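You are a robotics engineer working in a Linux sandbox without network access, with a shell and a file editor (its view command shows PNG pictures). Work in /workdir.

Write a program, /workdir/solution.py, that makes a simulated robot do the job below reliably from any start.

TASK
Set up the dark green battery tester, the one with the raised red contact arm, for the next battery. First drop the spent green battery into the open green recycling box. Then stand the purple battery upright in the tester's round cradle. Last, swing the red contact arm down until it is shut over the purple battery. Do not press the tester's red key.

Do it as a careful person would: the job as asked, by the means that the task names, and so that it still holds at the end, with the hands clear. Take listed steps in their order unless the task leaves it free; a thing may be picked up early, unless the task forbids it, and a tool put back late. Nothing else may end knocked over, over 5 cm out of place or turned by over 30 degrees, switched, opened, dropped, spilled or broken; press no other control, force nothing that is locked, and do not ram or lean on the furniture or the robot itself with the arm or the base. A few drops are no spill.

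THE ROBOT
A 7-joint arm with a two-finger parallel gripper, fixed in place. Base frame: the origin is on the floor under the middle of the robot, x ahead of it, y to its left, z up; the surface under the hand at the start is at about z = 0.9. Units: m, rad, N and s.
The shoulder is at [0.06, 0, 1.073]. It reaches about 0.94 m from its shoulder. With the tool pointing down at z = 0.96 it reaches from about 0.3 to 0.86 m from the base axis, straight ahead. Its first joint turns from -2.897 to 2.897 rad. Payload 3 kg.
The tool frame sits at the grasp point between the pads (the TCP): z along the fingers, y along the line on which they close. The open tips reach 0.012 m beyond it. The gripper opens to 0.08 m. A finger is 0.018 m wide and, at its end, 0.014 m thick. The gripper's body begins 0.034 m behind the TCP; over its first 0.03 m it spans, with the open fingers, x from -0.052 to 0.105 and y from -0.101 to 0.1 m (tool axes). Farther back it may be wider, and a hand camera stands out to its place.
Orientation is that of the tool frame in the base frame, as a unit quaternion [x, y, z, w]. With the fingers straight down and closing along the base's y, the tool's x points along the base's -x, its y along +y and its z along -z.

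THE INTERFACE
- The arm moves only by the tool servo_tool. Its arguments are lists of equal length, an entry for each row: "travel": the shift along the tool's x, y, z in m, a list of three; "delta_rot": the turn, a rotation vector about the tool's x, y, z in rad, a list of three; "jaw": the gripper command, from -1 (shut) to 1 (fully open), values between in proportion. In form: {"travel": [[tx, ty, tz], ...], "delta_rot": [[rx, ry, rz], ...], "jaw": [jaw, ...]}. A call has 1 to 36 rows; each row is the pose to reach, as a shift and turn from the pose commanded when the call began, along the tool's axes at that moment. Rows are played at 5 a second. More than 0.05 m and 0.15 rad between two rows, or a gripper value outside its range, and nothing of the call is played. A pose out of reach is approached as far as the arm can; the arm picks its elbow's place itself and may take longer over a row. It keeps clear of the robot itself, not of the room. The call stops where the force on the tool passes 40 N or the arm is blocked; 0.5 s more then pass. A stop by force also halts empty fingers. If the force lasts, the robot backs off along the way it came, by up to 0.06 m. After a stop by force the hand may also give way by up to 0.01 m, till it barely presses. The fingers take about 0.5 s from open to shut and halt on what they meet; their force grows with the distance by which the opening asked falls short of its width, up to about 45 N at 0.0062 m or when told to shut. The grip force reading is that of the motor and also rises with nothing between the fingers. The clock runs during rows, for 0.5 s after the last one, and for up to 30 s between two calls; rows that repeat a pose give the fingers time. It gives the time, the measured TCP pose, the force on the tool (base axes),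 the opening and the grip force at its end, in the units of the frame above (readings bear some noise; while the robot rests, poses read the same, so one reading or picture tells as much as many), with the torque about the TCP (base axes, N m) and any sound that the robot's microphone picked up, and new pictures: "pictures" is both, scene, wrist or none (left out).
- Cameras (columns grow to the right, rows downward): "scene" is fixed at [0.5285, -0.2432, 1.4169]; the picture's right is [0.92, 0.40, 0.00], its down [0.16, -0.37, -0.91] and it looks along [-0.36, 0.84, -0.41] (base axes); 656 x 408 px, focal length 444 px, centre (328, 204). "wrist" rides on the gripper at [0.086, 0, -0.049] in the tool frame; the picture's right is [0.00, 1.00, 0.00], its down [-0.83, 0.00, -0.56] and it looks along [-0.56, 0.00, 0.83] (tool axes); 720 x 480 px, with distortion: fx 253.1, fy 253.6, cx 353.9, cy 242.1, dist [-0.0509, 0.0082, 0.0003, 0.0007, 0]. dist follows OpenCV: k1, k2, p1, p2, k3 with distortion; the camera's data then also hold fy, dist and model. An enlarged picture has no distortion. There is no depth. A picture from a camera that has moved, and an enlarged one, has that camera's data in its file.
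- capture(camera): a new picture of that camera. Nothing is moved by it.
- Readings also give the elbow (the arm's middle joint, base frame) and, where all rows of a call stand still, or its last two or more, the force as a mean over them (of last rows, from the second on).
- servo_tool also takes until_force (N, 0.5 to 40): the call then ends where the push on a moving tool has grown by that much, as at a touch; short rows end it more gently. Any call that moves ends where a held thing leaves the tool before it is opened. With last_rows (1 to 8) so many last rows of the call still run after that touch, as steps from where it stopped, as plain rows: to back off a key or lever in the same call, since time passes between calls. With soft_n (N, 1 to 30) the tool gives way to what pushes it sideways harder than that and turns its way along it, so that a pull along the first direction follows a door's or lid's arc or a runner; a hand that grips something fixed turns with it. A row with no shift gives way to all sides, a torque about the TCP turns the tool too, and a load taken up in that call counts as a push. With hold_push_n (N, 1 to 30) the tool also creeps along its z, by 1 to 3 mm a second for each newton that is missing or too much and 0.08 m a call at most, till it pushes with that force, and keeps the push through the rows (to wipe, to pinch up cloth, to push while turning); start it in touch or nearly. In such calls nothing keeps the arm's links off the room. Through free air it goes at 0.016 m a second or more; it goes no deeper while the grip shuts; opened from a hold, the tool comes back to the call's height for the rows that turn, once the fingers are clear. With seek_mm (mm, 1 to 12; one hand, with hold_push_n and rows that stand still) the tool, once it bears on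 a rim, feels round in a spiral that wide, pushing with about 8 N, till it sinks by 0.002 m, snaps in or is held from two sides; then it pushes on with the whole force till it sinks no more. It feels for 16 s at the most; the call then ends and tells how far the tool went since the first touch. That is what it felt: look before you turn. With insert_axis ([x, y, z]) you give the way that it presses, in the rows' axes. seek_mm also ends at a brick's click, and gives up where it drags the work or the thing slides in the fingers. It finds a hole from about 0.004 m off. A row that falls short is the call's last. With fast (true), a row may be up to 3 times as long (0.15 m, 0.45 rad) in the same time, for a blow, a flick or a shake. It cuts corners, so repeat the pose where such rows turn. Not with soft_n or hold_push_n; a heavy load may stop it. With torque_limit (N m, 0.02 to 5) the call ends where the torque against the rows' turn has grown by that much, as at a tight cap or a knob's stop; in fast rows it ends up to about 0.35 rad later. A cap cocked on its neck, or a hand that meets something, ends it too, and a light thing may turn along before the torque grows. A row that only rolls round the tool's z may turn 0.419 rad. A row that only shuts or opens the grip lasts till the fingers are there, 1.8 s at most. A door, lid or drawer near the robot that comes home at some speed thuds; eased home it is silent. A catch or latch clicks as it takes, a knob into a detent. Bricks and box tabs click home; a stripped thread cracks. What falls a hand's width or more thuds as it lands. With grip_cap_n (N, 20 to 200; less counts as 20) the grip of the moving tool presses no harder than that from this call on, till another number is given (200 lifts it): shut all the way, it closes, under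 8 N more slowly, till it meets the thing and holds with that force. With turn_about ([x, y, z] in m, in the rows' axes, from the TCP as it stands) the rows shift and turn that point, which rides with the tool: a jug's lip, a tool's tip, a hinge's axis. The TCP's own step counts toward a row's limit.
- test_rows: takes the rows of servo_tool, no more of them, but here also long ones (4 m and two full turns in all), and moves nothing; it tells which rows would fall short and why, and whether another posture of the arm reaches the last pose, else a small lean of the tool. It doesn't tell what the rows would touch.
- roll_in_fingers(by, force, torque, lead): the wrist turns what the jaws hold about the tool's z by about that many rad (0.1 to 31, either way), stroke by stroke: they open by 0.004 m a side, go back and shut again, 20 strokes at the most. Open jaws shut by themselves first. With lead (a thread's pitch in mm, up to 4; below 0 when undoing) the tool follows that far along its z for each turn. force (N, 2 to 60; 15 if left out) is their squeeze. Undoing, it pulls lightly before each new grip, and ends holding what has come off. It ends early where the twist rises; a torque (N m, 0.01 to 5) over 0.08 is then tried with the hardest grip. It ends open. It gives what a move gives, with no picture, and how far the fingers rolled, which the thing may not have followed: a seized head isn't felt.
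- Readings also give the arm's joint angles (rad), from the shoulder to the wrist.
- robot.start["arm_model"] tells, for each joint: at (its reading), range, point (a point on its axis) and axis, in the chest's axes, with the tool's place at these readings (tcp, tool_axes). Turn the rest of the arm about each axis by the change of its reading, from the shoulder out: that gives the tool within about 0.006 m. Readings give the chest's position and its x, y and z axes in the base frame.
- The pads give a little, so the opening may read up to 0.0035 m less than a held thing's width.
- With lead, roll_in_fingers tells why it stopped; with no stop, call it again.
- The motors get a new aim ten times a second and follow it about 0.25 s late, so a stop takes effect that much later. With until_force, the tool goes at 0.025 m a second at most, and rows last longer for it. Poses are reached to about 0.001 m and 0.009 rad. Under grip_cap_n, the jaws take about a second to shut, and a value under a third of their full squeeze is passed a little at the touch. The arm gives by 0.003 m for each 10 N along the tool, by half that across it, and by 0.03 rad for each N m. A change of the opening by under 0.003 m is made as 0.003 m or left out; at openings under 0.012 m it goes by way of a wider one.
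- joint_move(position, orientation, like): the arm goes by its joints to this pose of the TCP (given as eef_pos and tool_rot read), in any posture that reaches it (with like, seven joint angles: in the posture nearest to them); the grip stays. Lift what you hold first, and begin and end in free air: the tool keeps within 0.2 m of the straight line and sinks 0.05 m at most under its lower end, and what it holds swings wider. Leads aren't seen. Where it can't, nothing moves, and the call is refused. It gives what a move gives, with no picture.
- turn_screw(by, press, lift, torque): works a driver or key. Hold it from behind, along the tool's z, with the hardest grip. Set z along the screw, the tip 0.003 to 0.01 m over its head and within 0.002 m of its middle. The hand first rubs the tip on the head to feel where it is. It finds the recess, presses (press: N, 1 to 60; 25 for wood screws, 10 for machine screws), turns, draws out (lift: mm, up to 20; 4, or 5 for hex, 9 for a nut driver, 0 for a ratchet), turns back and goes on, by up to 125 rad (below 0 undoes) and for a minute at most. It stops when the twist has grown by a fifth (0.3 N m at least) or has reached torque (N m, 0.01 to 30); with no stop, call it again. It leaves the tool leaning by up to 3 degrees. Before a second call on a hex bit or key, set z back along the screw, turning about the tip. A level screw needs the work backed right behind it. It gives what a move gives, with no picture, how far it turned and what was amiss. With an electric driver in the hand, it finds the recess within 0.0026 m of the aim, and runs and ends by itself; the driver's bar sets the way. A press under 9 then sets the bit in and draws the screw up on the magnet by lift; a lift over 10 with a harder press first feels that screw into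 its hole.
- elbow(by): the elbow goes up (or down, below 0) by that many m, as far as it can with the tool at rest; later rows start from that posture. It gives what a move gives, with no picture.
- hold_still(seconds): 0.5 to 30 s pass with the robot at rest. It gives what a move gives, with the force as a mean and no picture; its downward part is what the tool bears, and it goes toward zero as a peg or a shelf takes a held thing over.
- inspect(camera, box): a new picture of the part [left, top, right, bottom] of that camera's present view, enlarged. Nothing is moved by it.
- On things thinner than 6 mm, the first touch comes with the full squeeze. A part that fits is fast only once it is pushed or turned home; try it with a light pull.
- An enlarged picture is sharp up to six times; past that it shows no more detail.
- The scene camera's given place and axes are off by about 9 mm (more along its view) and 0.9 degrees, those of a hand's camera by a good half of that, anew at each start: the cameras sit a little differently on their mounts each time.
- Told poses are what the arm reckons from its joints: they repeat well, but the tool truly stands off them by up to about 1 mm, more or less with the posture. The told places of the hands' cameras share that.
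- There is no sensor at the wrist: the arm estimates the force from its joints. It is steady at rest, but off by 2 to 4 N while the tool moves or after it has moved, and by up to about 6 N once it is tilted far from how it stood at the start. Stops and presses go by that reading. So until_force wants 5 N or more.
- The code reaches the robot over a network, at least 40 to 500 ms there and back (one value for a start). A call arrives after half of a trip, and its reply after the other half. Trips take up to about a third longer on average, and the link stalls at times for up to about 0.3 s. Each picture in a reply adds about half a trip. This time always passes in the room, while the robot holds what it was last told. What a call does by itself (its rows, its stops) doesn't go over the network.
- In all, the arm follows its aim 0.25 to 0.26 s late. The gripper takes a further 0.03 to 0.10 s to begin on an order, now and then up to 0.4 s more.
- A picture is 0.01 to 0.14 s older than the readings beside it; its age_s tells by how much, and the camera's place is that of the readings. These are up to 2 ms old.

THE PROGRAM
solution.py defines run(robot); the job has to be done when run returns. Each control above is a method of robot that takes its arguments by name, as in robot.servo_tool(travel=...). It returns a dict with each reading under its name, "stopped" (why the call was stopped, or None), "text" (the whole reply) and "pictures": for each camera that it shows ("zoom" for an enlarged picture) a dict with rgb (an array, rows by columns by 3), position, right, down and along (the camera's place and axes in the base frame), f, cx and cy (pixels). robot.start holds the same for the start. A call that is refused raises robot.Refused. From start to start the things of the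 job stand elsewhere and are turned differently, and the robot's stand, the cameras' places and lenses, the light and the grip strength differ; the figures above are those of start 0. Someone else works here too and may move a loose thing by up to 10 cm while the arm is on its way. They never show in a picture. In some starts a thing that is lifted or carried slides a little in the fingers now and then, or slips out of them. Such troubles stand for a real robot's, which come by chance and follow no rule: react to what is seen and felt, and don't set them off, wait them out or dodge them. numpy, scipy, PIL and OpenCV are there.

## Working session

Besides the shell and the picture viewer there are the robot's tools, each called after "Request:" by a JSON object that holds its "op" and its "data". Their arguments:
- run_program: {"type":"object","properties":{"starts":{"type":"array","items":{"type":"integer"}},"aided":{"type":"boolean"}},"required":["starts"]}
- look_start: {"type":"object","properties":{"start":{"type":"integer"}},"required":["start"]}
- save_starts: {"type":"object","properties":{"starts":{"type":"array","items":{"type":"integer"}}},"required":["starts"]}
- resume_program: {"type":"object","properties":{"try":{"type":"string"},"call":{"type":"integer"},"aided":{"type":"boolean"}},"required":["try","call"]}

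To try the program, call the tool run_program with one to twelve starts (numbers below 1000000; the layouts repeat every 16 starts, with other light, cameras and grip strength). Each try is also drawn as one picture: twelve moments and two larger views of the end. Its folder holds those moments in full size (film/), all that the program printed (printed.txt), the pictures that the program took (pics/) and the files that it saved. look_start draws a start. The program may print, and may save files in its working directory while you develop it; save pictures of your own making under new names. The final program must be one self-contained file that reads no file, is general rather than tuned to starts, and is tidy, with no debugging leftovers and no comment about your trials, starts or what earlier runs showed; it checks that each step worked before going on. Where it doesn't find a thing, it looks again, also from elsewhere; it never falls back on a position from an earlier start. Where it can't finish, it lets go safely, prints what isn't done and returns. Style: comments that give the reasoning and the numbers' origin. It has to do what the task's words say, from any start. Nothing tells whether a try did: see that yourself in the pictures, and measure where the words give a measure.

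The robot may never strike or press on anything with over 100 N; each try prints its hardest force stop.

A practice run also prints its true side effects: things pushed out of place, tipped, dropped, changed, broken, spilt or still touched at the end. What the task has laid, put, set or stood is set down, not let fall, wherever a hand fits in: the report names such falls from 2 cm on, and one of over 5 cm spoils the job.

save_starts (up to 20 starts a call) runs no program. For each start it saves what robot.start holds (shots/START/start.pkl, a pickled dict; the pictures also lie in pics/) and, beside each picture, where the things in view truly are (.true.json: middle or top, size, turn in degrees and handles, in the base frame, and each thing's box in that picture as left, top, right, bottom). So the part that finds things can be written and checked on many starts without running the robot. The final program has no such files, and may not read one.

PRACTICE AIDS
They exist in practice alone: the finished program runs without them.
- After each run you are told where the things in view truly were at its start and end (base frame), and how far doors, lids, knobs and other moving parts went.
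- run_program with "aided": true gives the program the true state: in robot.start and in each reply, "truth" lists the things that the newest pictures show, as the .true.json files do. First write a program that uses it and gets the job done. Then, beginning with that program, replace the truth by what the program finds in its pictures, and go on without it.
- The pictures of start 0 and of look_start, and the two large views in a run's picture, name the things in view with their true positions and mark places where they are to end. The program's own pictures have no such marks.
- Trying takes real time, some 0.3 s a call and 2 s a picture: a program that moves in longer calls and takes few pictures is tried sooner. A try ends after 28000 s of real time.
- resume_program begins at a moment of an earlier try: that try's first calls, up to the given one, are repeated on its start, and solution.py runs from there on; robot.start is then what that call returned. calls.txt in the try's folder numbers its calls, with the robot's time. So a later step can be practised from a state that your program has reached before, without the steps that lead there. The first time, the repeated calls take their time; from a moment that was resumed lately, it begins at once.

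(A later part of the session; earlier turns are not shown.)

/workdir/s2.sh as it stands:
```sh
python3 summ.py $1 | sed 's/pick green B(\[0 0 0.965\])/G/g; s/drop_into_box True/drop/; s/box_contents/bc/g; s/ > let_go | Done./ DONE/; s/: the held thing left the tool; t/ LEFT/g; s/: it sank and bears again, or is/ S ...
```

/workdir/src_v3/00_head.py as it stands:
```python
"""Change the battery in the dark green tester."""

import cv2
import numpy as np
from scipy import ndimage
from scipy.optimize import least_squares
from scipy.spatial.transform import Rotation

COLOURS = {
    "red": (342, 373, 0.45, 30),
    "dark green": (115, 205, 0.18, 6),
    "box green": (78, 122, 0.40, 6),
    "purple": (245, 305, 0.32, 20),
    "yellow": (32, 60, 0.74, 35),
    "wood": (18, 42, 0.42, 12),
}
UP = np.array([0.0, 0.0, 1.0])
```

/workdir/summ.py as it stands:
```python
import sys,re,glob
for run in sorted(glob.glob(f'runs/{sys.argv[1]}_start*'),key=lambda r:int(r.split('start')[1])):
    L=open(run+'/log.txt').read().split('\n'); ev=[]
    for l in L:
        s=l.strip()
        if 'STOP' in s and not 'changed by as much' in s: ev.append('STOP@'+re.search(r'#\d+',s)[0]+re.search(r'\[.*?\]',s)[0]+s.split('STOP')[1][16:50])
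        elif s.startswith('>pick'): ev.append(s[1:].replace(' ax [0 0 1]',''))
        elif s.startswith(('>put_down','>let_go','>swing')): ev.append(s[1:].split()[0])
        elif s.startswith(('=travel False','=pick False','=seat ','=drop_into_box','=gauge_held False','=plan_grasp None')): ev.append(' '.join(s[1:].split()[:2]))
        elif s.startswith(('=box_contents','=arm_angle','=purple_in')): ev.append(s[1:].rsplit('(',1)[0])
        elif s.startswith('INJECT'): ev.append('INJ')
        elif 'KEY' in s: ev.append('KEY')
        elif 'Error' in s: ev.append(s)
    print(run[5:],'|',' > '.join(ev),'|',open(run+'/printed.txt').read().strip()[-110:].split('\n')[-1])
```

Request:
{"op": "run_program", "data": {"starts": [3018], "aided": true}}

```text
start 3018: the program ran to its end; ended at 7 s after 15 calls; force stops 0; side effects: none; picture: runs/024_start3018/film.png
truly, at the start (base frame, m): battery middle [0.16, 0.618, 0.965], turned -90.0 degrees; battery recycling box middle [0.157, 0.77, 0.965], turned -2.0 degrees; battery middle [0.418, 0.326, 0.93], turned 58.0 degrees; battery cradle top [0.16, 0.618, 0.935], turned 0.0 degrees; battery tester contact arm middle [0.16, 0.674, 1.052], turned to 105.0 degrees (shut 0.0, open 105.0); soap press lever middle [-0.08, 0.54, 1.217], turned to -0.0 degrees (shut 0.0, open 55.0); soap press ram middle [-0.08, 0.578, 1.051], slid to 0.0 (shut 0.0, open 0.037); soap press punch middle [-0.08, 0.578, 1.001], slid to -0.0 (shut 0.0, open 0.01); engraver start key middle [-0.34, 0.518, 0.977], slid to -0.0 (shut 0.0, open 0.003); soap bar middle [-0.033, 0.378, 0.913], turned 0.0 degrees; engraver quill middle [-0.35, 0.578, 1.014], slid to -0.0 (shut 0.0, open 0.006); engraver head middle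 [-0.35, 0.639, 1.067], slid to 0.1 (shut -0.05, open 0.105); door plate middle [-0.37, 0.368, 0.901], turned 0.0 degrees; engraver guard middle [-0.45, 0.605, 1.071], turned to -0.0 degrees (shut 0.0, open 95.0); soap bar middle [0.077, 0.378, 0.913], turned 0.0 degrees; duster middle [-0.117, 0.809, 1.309], its own corners [[-0.225, 0.802, 1.238], [-0.016, 0.799, 1.242], [-0.016, 0.817, 1.24], [-0.223, 0.82, 1.242]], 13% lying open
truly, at the end (base frame, m): battery middle [0.16, 0.618, 0.965], turned -90.0 degrees; battery recycling box middle [0.157, 0.77, 0.965], turned -2.0 degrees; battery middle [0.418, 0.326, 0.93], turned 58.0 degrees; battery cradle top [0.16, 0.618, 0.935], turned 0.0 degrees; battery tester contact arm middle [0.16, 0.674, 1.052], turned to 105.0 degrees (shut 0.0, open 105.0); soap press lever middle [-0.08, 0.54, 1.217], turned to -0.0 degrees (shut 0.0, open 55.0); soap press ram middle [-0.08, 0.578, 1.051], slid to 0.0 (shut 0.0, open 0.037); soap bar middle [-0.033, 0.378, 0.913], turned 0.0 degrees; soap press punch middle [-0.08, 0.578, 1.001], slid to -0.0 (shut 0.0, open 0.01); engraver start key middle [-0.34, 0.518, 0.977], slid to -0.0 (shut 0.0, open 0.003); engraver quill middle [-0.35, 0.578, 1.014], slid to -0.0 (shut 0.0, open 0.006); door plate middle [-0.37, 0.368, 0.901], turned 0.0 degrees; engraver head middle [-0.35, 0.639, 1.067], slid to 0.1 (shut -0.05, open 0.105); soap bar middle [0.077, 0.378, 0.913], turned 0.0 degrees; engraver guard middle [-0.45, 0.605, 1.071], turned to -0.0 degrees (shut 0.0, open 95.0)
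truly, parts that move: battery tester contact arm turns from 0 (shut) to 105 (open) degrees: 105 at the start, 105 to 105 on the way, 105 at the end; soap press lever turns from 0 (shut) to 55 (open) degrees: -0 at the start, -0 to -0 on the way, -0 at the end; soap press ram slides from 0 (shut) to 37 (open) mm: 0 at the start, 0 to 0 on the way, 0 at the end; soap press punch slides from 0 (shut) to 10 (open) mm: -0 at the start, -0 to -0 on the way, -0 at the end; engraver start key slides from 0 (shut) to 3 (open) mm: -0 at the start, -0 to -0 on the way, -0 at the end; engraver quill slides from 0 (shut) to 6 (open) mm: -0 at the start, -0 to -0 on the way, -0 at the end; engraver head slides from -50 (shut) to 105 (open) mm: 100 at the start, 100 to 100 on the way, 100 at the end; engraver guard turns from 0 (shut) to 95 (open) degrees: -0 at the start, -0 to -0 on the way, -0 at the end
start [-0.17  0.38  1.22] [ 0.94 -0.68  0.86  2.05  0.49  1.58  1.68] [-0.08 -0.09  1.35] None
edge [-0.17  0.32  1.22] [ 0.13 -1.65  0.63  2.05  1.1   2.42  1.05] [-0.26  0.01  1.11] None
would fall short: row 2, 3, 4 (row 2: the arm would meet the robot's body; short by 0.113 m and 0.401 rad; another posture of the arm reaches the last pose)
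elbow [-0.17  0.32  1.22] [ 0.13 -1.65  0.63  2.05  1.1   2.42  1.05] [-0.26  0.01  1.11] None
False
home [-0.17  0.32  1.22] [ 0.13 -1.65  0.63  2.05  1.1   2.42  1.05] [-0.26  0.01  1.11] None
```

```bash
cd /workdir && for s in 3008 3014 3016; do echo == $s; awk '/INJECT/{n=NR} {L[NR]=$0} END{for(i=n;i<n+400&&i<=NR;i++)print L[i]}' runs/023_start$s/log.txt | sed -n '/>pick/,/=pick/p' | head -12 | cut -c1-170 | grep -v '>'; done; echo; grep -B3 box_contents runs/023_start3010/log.txt | cut -c1-200; ./s2.sh 023 3000 | grep 3012 | cut -c400-1300
```

```text
== 3008
      =plan_grasp (None, None) (0.2s)
    =grip False (0.2s)
  =pick False (0.2s)
      =plan_grasp (None, None) (0.2s)
    =grip False (0.2s)
  =pick False (0.2s)
== 3014
      =plan_grasp (None, None) (0.2s)
    =grip False (0.2s)
  =pick False (0.2s)
      =plan_grasp (None, None) (0.2s)
    =grip False (0.2s)
  =pick False (0.2s)
== 3016
      =plan_grasp (None, None) (0.2s)
    =grip False (0.2s)
  =pick False (0.2s)
      =plan_grasp (None, None) (0.2s)
    =grip False (0.2s)
  =pick False (0.2s)

    =travel True (0.6s)
    #39 PIC 8 wrist ery[0.0011 -0.1076 0.951] t91; box[0.1552 -0.1183 0.965] t0; ery[-0.2421 -0.2358 0.93] t0; cr[0.0002 -0.0001]; arm 105.0
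    =spot_box ([0.1599 -0.1165 1.548], 0.9225) (0.2s)
    =box_contents 0.0001 (0.0s)
.997 0.082 0]) > seat False > let_go > put_down > P([-0.1994 -0.1209 0.93]) > INJ > P([-0.0978 -0.0509 0.9165] ax [0.247 -0.969 0]) > pick False > let_go > P([-0.0993 -0.0492 0.9165] ax [0.288 -0.958 0]) > pick False > let_go > P([-0.0976 -0.0499 0.9165] ax [0.259 -0.966 0]) > pick False > let_go > P([-0.0974 -0.0499 0.9165] ax [0.273 -0.962 0]) > pick False > let_go > P([-0.0987 -0.0502 0.9165] ax [0.288 -0.958 0]) > pick False > let_go > P([-0.0975 -0.0497 0.9165] ax [0.265 -0.964 0]) > pick False > let_go > P([-0.0992 -0.0499 0.9165] ax [0.288 -0.958 0]) > pick False > let_go > P([-0.0972 -0.05 0.9165] ax [0.266 -0.964 0]) > pick False > let_go > P([-0.0979 -0.051 0.9165] ax [0.288 -0.958 0]) > pick False > let_go > P([-0.0983 -0.0507 0.9165] ax [0.288 -0.958 0]) > pick False > let_go > P([-0.0991 -0.0498 0.9165] ax [0.288 -0.958 0]) > pick False > let_go > P([-0.0991 -0.0494 0.9165] a
```

```bash
cd /workdir && ls && wc -l src/* && cat src/00_head.py src/40_hand.py src/50_room.py
```

```text
__pycache__
aided1.py
bat.pkl
boxset.pkl
build.sh
core.py
crops.py
devtail.py
fk.py
hsv.pkl
inj.sh
inject.py
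inject_old.py
lay.py
lib0.py
mont.py
ov.py
ovb.py
ovl.py
pics
pics.py
post.py
rect.py
runs
s2.sh
sh.sh
sheet.py
shots
solution.py
src
src_v1
src_v2
src_v3
st.py
start0
summ.py
t_band.py
t_bat.py
t_bend.py
t_box.py
t_box2.py
t_box3.py
t_cal.py
t_first.py
t_gauge.py
t_green.py
t_hsv.py
t_lab.py
t_map.py
t_route.py
t_seated.py
t_spot.py
t_start.py
t_things.py
tab.py
v
   29 src/00_head.py
  175 src/10_camera.py
  116 src/20_tester.py
  264 src/30_things.py
  155 src/40_hand.py
  170 src/50_room.py
  556 src/60_job.py
 1465 total
"""Set up the dark green battery tester for the next battery.

The spent green battery goes into the recycling box, the purple one is stood in the cradle, and
the contact arm is swung down on it. Each step ends with a look at what it did, and is taken up
again from what is seen if a battery slid, fell or was moved.

The cameras give no depth, so things are found by fitting models of their known size to the
pictures. The tester is found first. It sets the bench frame, in which all later poses are given:
the origin lies under the cradle's middle, u points to the tester's back, v to its left, z up.
Units are m, rad and N.
"""

import cv2
import numpy as np
from scipy import ndimage
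from scipy.optimize import least_squares
from scipy.spatial.transform import Rotation

# Hue from and to (degrees), least saturation and least value (of 255). Taken from the things'
# own pixels and widened, as light, shade and the cameras' colour casts vary.
COLOURS = {
    "red": (342, 373, 0.45, 30),
    "dark green": (115, 205, 0.18, 6),
    "box green": (78, 122, 0.40, 6),
    "purple": (245, 305, 0.32, 20),
    "yellow": (32, 60, 0.74, 35),
    "wood": (18, 42, 0.42, 12),
}
UP = np.array([0.0, 0.0, 1.0])


# ---------------------------------------------------------------- moving the hand

# From the robot's data sheet.
FULLY_OPEN = 0.08
SHOULDER = np.array([0.06, 0.0, 1.073])       # base frame
LENS = np.array([0.086, 0.0, -0.049])         # the hand camera, tool frame
LENS_AXIS = np.array([-0.56, 0.0, 0.83])
MIDDLE_ROLL = -0.785                          # the middle of the last joint's range
MOST_ROWS = 36
# A row may shift by 0.05 m and turn by 0.15 rad; these leave room for the reading's noise.
STEP, TURN = 0.035, 0.11


def tool_axes(poses):
    """The tool's axes (as columns) at poses (u, v, z, heading, lean).

    The fingers point down and lean towards the heading; the camera trails behind them.
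    """
    heading, lean = poses[..., 3], poses[..., 4, None]
    forward = np.stack([np.cos(heading), np.sin(heading), 0 * heading], -1)
    left, along = np.cross(UP, forward), forward * np.sin(lean) - UP * np.cos(lean)
    return np.stack([np.cross(left, along), left, along], -1)


def backed(pose, distance):
    """The pose drawn back along the fingers."""
    return np.r_[pose[:3] - distance * tool_axes(pose)[:, 2], pose[3:]]


def raised(pose, rise):
    return pose + np.r_[0, 0, rise, 0, 0]


def path(poses, step, turn):
    """Poses at most step (m) and turn (rad) apart, from the first one (left out) through the others."""
    rows = []
    for a, b in zip(poses, poses[1:]):
        count = max(np.linalg.norm(b[:3] - a[:3]) / step, np.linalg.norm(b[3:] - a[3:]) / turn, 1)
        rows.extend(np.linspace(a, b, int(np.ceil(count - 1e-6)) + 1)[1:])
    return np.array(rows)


class Hand:
    """The tool and its camera, in the bench frame (the base frame until the tester is found)."""

    def __init__(self, robot):
        self.robot, self.state = robot, robot.start
        self.frame, self.mount = np.zeros(3), np.zeros(6)
        self.aim, self.opening = self.reading(), FULLY_OPEN

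    def reading(self):
        return np.array(self.state["eef_pos"]), Rotation.from_quat(self.state["tool_rot"])

    def to_bench(self, point):
        return spin(-self.frame[2]) @ (point - np.r_[self.frame[:2], 0])

    @property
    def shoulder(self):
        return self.to_bench(SHOULDER)

    def unwound(self, pose, roll=MIDDLE_ROLL):
        """The same pose, its heading taken by whole turns nearest to a reading of the last joint.

        That joint reads the direction from the shoulder to the hand less the heading. Straight
        moves between such headings never run across its stop.
        """
        away = pose[:3] - self.shoulder
        middle = np.arctan2(away[1], away[0]) - roll
        return np.r_[pose[:3], middle + wrapped(pose[3] - middle), pose[4]]

    @property
    def pose(self):
        place, turn = self.reading()
        axes = spin(-self.frame[2]) @ turn.as_matrix()
        heading, lean = np.arctan2(-axes[0, 1], axes[1, 1]), np.arctan2(-axes[2, 0], -axes[2, 2])
        return self.unwound(np.r_[self.to_bench(place), heading, lean], self.state["joint angles"][6])

    def grips(self, width):
        """Whether something this wide is squeezed; the pads make it read up to 3.5 mm less."""
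        return abs(self.state["width"] + 0.001 - width) < 0.004 and self.state["grip_force"] > 8

    def rows(self, poses):
        """The poses as servo_tool wants them: relative to the pose last commanded."""
        place, turn = self.aim
        places = poses[:, :3] @ spin(self.frame[2]).T + np.r_[self.frame[:2], 0]
        turns = Rotation.from_matrix(spin(self.frame[2]) @ tool_axes(poses))
        vectors = (turn.inv() * turns).as_rotvec()
        # Past half a turn a rotation vector flips over; the rows must go on smoothly instead.
        for k in range(1, len(vectors)):
            if np.linalg.norm(vectors[k] - vectors[k - 1]) > np.pi:
                vectors[k] -= 2 * np.pi * unit(vectors[k])
        return dict(travel=turn.inv().apply(places - place).tolist(), delta_rot=vectors.tolist(),
                    jaw=[2 * self.opening / FULLY_OPEN - 1] * len(poses))

    def reaches(self, *poses):
        """Whether the arm can go straight through the poses; nothing moves."""
        try:
            return "would fall short" not in self.robot.test_rows(
                **self.rows(path([self.pose, *poses], 0.15, 0.5)))["text"]
        except self.robot.Refused:
            return False

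    def play(self, rows, **options):
        """One servo_tool call; returns whether it ran to its end."""
        self.state = self.robot.servo_tool(**rows, **options)
        place, turn = self.aim
        place, turn = place + turn.apply(rows["travel"][-1]), turn * Rotation.from_rotvec(rows["delta_rot"][-1])
        at, turned = self.reading()
        arrived = not self.state["stopped"] and np.linalg.norm(at - place) < 0.01
        # A stop moves the commanded pose to about where the tool is. Otherwise it is known, and
        # only pulled a little towards the reading so that no error can build up.
        pull = 0.3 if arrived else 1.0
        self.aim = (place + pull * (at - place),
                    turn * Rotation.from_rotvec(pull * (turn.inv() * turned).as_rotvec()))
        return arrived

    def move(self, *poses, step=STEP, **options):
        """Go straight through the poses; returns whether the tool arrived."""
        rows = path([self.pose, *poses], step, TURN)
        return all(self.play(self.rows(rows[k:k + MOST_ROWS]), **options) for k in range(0, len(rows), MOST_ROWS))

    def set_jaws(self, opening, **options):
        self.opening = opening
        self.play(dict(travel=[[0, 0, 0]], delta_rot=[[0, 0, 0]], jaw=[2 * opening / FULLY_OPEN - 1]), **options)

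    def feel_for_hole(self):
        """Press the load lightly down and lead it round, by up to 4 mm, until it sinks."""
        pose = self.pose
        self.play(self.rows(pose[None]), hold_push_n=8, seek_mm=4, insert_axis=(-UP @ tool_axes(pose)).tolist())

    @property
    def swivelled(self):
        """Whether the third joint has swung the elbow to the side, where it is apt to meet things."""
        return abs(self.state["joint angles"][2]) > 0.8

    def raise_elbow(self):
        """As high as it will go; the tool stays where it is."""
        self.state = self.robot.elbow(by=0.3)

    def square_shoulder(self):
        """Let the first joint take over the third's turn. With the upper arm upright the two share
        an axis, so the tool hardly moves; straight moves can't get across this posture."""
        first, second, third, *others = self.state["joint angles"]
        if abs(second) < 0.25:
            self.state = self.robot.joint_move(position=self.state["eef_pos"], orientation=self.state["tool_rot"],
                                               like=[first + third, 0, 0, *others])
            self.aim = self.reading()

    def picture(self, camera="wrist"):
        return Picture(self.robot.capture(camera=camera)["pictures"][camera])

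    def look(self):
        return View(self.picture(), self.frame, self.mount)


# ---------------------------------------------------------------- keeping clear of the room

# What stands round the tester, measured on the workbench and rounded outwards, as keep-out blocks:
# u from and to, v from and to, z from and to, and a radius grown round the block.
FIXTURES = np.array([
    [-0.340, 0.300, -2.000, 2.000, 0.000, 0.900, 0.000],    # counter
    [0.245, 0.500, -2.000, 2.000, 0.000, 2.000, 0.000],     # wall
    [-0.078, 0.078, -0.135, 0.055, 0.000, 0.904, 0.000],    # tester: foot plate
    [-0.058, 0.058, -0.118, 0.038, 0.000, 0.935, 0.000],    # ... case
    [-0.040, -0.016, -0.098, -0.062, 0.000, 0.946, 0.006],  # ... red key, with a berth
    [-0.019, 0.019, -0.019, 0.019, 0.000, 0.950, 0.005],    # ... cradle
    [0.035, 0.053, -0.012, 0.012, 0.000, 1.010, 0.000],     # ... post
    [0.043, 0.062, -0.007, 0.007, 1.000, 1.060, 0.000],     # ... raised arm
    [0.055, 0.072, -0.012, 0.012, 1.060, 1.097, 0.000],     # ... and its paddle
    [-0.100, -0.100, -0.420, -0.260, 0.930, 0.979, 0.030],  # light bulbs
    [-0.130, -0.070, -0.470, -0.210, 0.000, 0.925, 0.000],  # their rack
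    [-0.040, 0.110, -0.440, -0.240, 0.000, 0.975, 0.000],   # yellow tester
    [-0.266, -0.054, -0.606, -0.514, 0.000, 1.012, 0.000],  # tins
    [-0.270, -0.210, 0.030, 0.350, 0.000, 0.926, 0.000],    # soap bars
    [-0.120, 0.070, 0.180, 0.300, 0.000, 1.140, 0.000],     # soap press
    *[[u, u, 0.24, 0.24, z, z, 0.020] for u, z in np.linspace([-0.005, 1.122], [-0.145, 1.305], 10)],  # its lever
    [0.174, 0.250, -0.190, 0.750, 1.355, 1.380, 0.000],     # rail
    [0.160, 0.250, 0.160, 0.750, 1.230, 1.390, 0.000],      # dusters
    [0.035, 0.250, -2.000, 2.000, 1.470, 2.000, 0.000],     # shelf
    [0.075, 0.250, -0.065, -0.025, 1.398, 1.500, 0.000],    # its bracket
    [-0.200, 0.250, 0.400, 2.000, 0.000, 1.200, 0.000],     # machine on the left
    [-0.200, 0.250, -2.000, -0.680, 0.000, 1.400, 0.000],   # cabinet on the right
])

# The hand as balls (x, y, z, radius in the tool frame). The spans are the data sheet's; the
# corners of body and camera are bevelled, and the wrist is that of the arm model.
HAND = np.vstack([
    grid([-0.028, -0.009, 0.009, 0.028], np.linspace(-0.101, 0.101, 11), [-0.034], [0]),          # body: face
    grid([-0.052, 0.035], np.linspace(-0.101, 0.101, 11), [-0.045, -0.07, -0.10], [0]),           # ... sides
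    grid([-0.008], [-0.101, 0.101], [-0.064, -0.10], [0]),                                        # ... ends
    grid([0.055, 0.075], [-0.025, 0, 0.025], [-0.036], [0]),                                      # camera: lens
    grid([0.105], [-0.025, 0, 0.025], [-0.054, -0.085], [0]),                                     # ... back
    grid([0], [0], [-0.13, -0.18, -0.23], [0.052]),                                               # wrist
    grid([0.035], [-0.035], [-0.135], [0.04]),                                                    # ... its handle
    grid([-0.018, 0.018], [-0.018, 0.018], [-0.27], [0.022]),                                     # ... its top
])
# The distance that is kept from everything where there is a choice: some three times the map's error.
BERTH = 0.03
# Heights to travel at: over the counter, the tester, the box, the raised arm and the press lever.
LEVELS = (0.97, 1.02, 1.07, 1.10, 1.13, 1.20, 1.37)
# Detours lead over the free counter, past either side of the raised arm, or round the press lever.
DETOURS = [(-0.13, 0.0), (0.04, -0.055), (0.04, 0.055), (-0.31, 0.34)]
# A cost that no clear way reaches.
BLOCKED = 10000
# By the arm model the forearm ends this far behind the TCP, and this far off the tool's axis.
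WRIST, WRIST_OFFSET = 0.207, 0.088


def block_distance(points, middles, halves):
    """Signed distances from points to blocks that lie along the axes; one block to a column."""
    gaps = np.abs(points[..., None, :] - middles) - halves
    return np.linalg.norm(np.maximum(gaps, 0), axis=-1) + np.minimum(gaps.max(-1), 0)


def finger_balls(opening):
    """The fingers thicken from 14 mm at the tips to about 26 mm at the body."""
    one = np.array([[0, opening / 2 + 0.007, 0.003, 0.009], [0, opening / 2 + 0.009, -0.010, 0.011],
                    [0, opening / 2 + 0.013, -0.024, 0.014]])
    return np.vstack([one, one * [1, -1, 1, 1]])


def battery_balls(battery):
    """Three balls that cover a battery to within 5 mm of its rims."""
    return np.array([[*(battery.middle + k * battery.axis), RADIUS + 0.001] for k in (-0.015, 0, 0.015)])


class Room:
    """The fixtures, and the loose things where they were last seen."""

    def __init__(self, hand):
        self.hand, self.box, self.batteries = hand, None, {}

    def balls(self, poses, opening, load):
        """Middles (one row for each pose) and radii of the balls for hand, load and forearm."""
        axes = tool_axes(poses)
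        balls = np.vstack([HAND, finger_balls(opening)] + ([battery_balls(load)] if load else []))
        points = poses[:, None, :3] + np.einsum("nij,mj->nmi", axes, balls[:, :3])
        # The forearm ends on the side of the elbow (0.33 m over the shoulder), and bulges to its right.
        along, elbow = axes[:, :, 2], self.hand.shoulder + 0.33 * UP
        wrist = poses[:, :3] - WRIST * along
        right = unit(np.cross(along, elbow - wrist))
        end = wrist + WRIST_OFFSET * np.cross(right, along)
        forearm = [end, end - 0.075 * right] + [end + k * unit(elbow - end) - 0.03 * right for k in (0.08, 0.16, 0.24)]
        return np.concatenate([points, np.stack(forearm, 1)], 1), np.r_[balls[:, 3], [0.058] * len(forearm)]

    def distance(self, points, batteries=()):
        """From each point to the nearest fixture, the box or one of the batteries; below 0 inside."""
        blocks = np.vstack([FIXTURES] + [battery_balls(battery)[:, [0, 0, 1, 1, 2, 2, 3]] for battery in batteries])
        lows, highs = blocks[:, 0:6:2], blocks[:, 1:6:2]
        # Blocks far from all the points are left out, for speed.
        cloud = points.reshape(-1, 3)
        near = np.all((lows < cloud.max(0) + 0.12) & (highs > cloud.min(0) - 0.12), 1)
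        gaps = block_distance(points, (lows + highs)[near] / 2, (highs - lows)[near] / 2) - blocks[near, 6]
        gaps = gaps.min(-1, initial=1.0)
        if self.box is not None:
            local = (points - np.r_[self.box[:2], COUNTER + BOX_HALF[2]]) @ spin(self.box[2])
            gaps = np.minimum(gaps, block_distance(local, np.zeros(3), BOX_HALF)[..., 0])
        return gaps

    def in_sight(self, eye, point):
        """Whether a point lies over the counter between tins and machine, with nothing before it."""
        # The blocks are rounded outwards, hence the slack.
        return (-0.34 < point[0] < 0.245 and -0.48 < point[1] < 0.4
                and self.distance(np.linspace(point, eye, 60)).min() > -0.008)

    def clearance(self, poses, opening, load=None, ignored=None):
        """The least distance (m) between the room and the hand with its load, for each pose."""
        points, radii = self.balls(np.atleast_2d(poses), opening, load)
        batteries = [battery for kind, battery in self.batteries.items() if kind != ignored]
        return (self.distance(points, batteries) - radii).min(1)

    def strain(self, poses):
        """How awkward each pose is for the arm, as a distance (m) that it would rather be away.

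        By the arm model the elbow is folded to its stop with the wrist 0.30 m from the shoulder's
        axis, and the wrist is straight, and flips over, at a lean of 0.55 rad away from it.
        """
        along = tool_axes(poses)[:, :, 2]
        away = (poses[:, :3] - WRIST * along - self.hand.shoulder) * [1, 1, 0]
        forward = np.sum(along * unit(away), 1)
        return np.maximum(0.35 - np.linalg.norm(away, axis=1), 0) + np.maximum(forward - np.sin(0.45), 0)

    def rate(self, way, opening, load, ends):
        """The cost of a way, in steps of 2 cm, and its least clearance away from its ends."""
        poses = path(way, 0.02, 0.15)
        gaps = self.clearance(poses, opening, load)
        # Nearness to things weighs most. High up the arm may meet the mast of its own stand.
        cost = np.sum(1 + 15 * np.maximum(1 - gaps / BERTH, 0) ** 2 + 100 * self.strain(poses)
                      + 40 * np.maximum(poses[:, 2] - 1.27, 0))
        if load:
            # A load may slip, so it is kept low, and off the key.
            cost += np.sum(10 * (poses[:, 2] - COUNTER) + 15 * (np.linalg.norm(poses[:, :2] - KEY, axis=1) < 0.05))
        # The ends are as they are: from them the clearance need only grow by 3 mm a step.
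        steps = 0.003 * np.arange(len(poses))
        excused = gaps > np.minimum(ends[0] + steps, ends[1] + steps[::-1]) - 0.004
        return cost + BLOCKED * np.sum(~excused & (gaps < 0.005)), gaps[~excused].min(initial=1.0)

    def routes(self, start, goal, opening, load):
        """Clear ways from start to goal, best first."""
        ends = self.clearance([start, goal], opening, load)
        if ends[1] < 0:
            return []
        ways = [[start, goal]]
        for height in LEVELS * int(np.linalg.norm(goal - start) > 0.03):
            up, over = raised(start, max(0, height - start[2])), raised(goal, max(0, height - goal[2]))
            ways.append([start, up, over, goal])
            ways += [[start, up, np.r_[u, v, height, turned[3:]], over, goal]
                     for u, v in DETOURS for turned in (start, goal)]
        rated = sorted(((*self.rate(way, opening, load, ends), way) for way in ways), key=lambda r: r[0])
        # Where even the best is tight, bend the first few by trial and error.
        random = np.random.default_rng(0)
        for cost, gap, way in rated[:3]:
            if rated[0][1] > BERTH / 2 or (rated[0][0] < BLOCKED and cost > 1.3 * rated[0][0]):
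                break
            way = np.vstack([start, path(way, 0.1, 1.0)])
            for _ in range(250 * (len(way) > 2)):
                bent, first = way.copy(), random.integers(1, len(way) - 1)
                bent[first:-1][:random.integers(1, 4)] += random.normal(0, [0.015, 0.015, 0.012, 0.15, 0.06])
                rating = self.rate(bent, opening, load, ends)
                if rating[0] < cost:
                    (cost, gap), way = rating, bent
            rated = sorted([*rated, (cost, gap, way)], key=lambda r: r[0])
        return [way[1:] for cost, _, way in rated if cost < BLOCKED]
```

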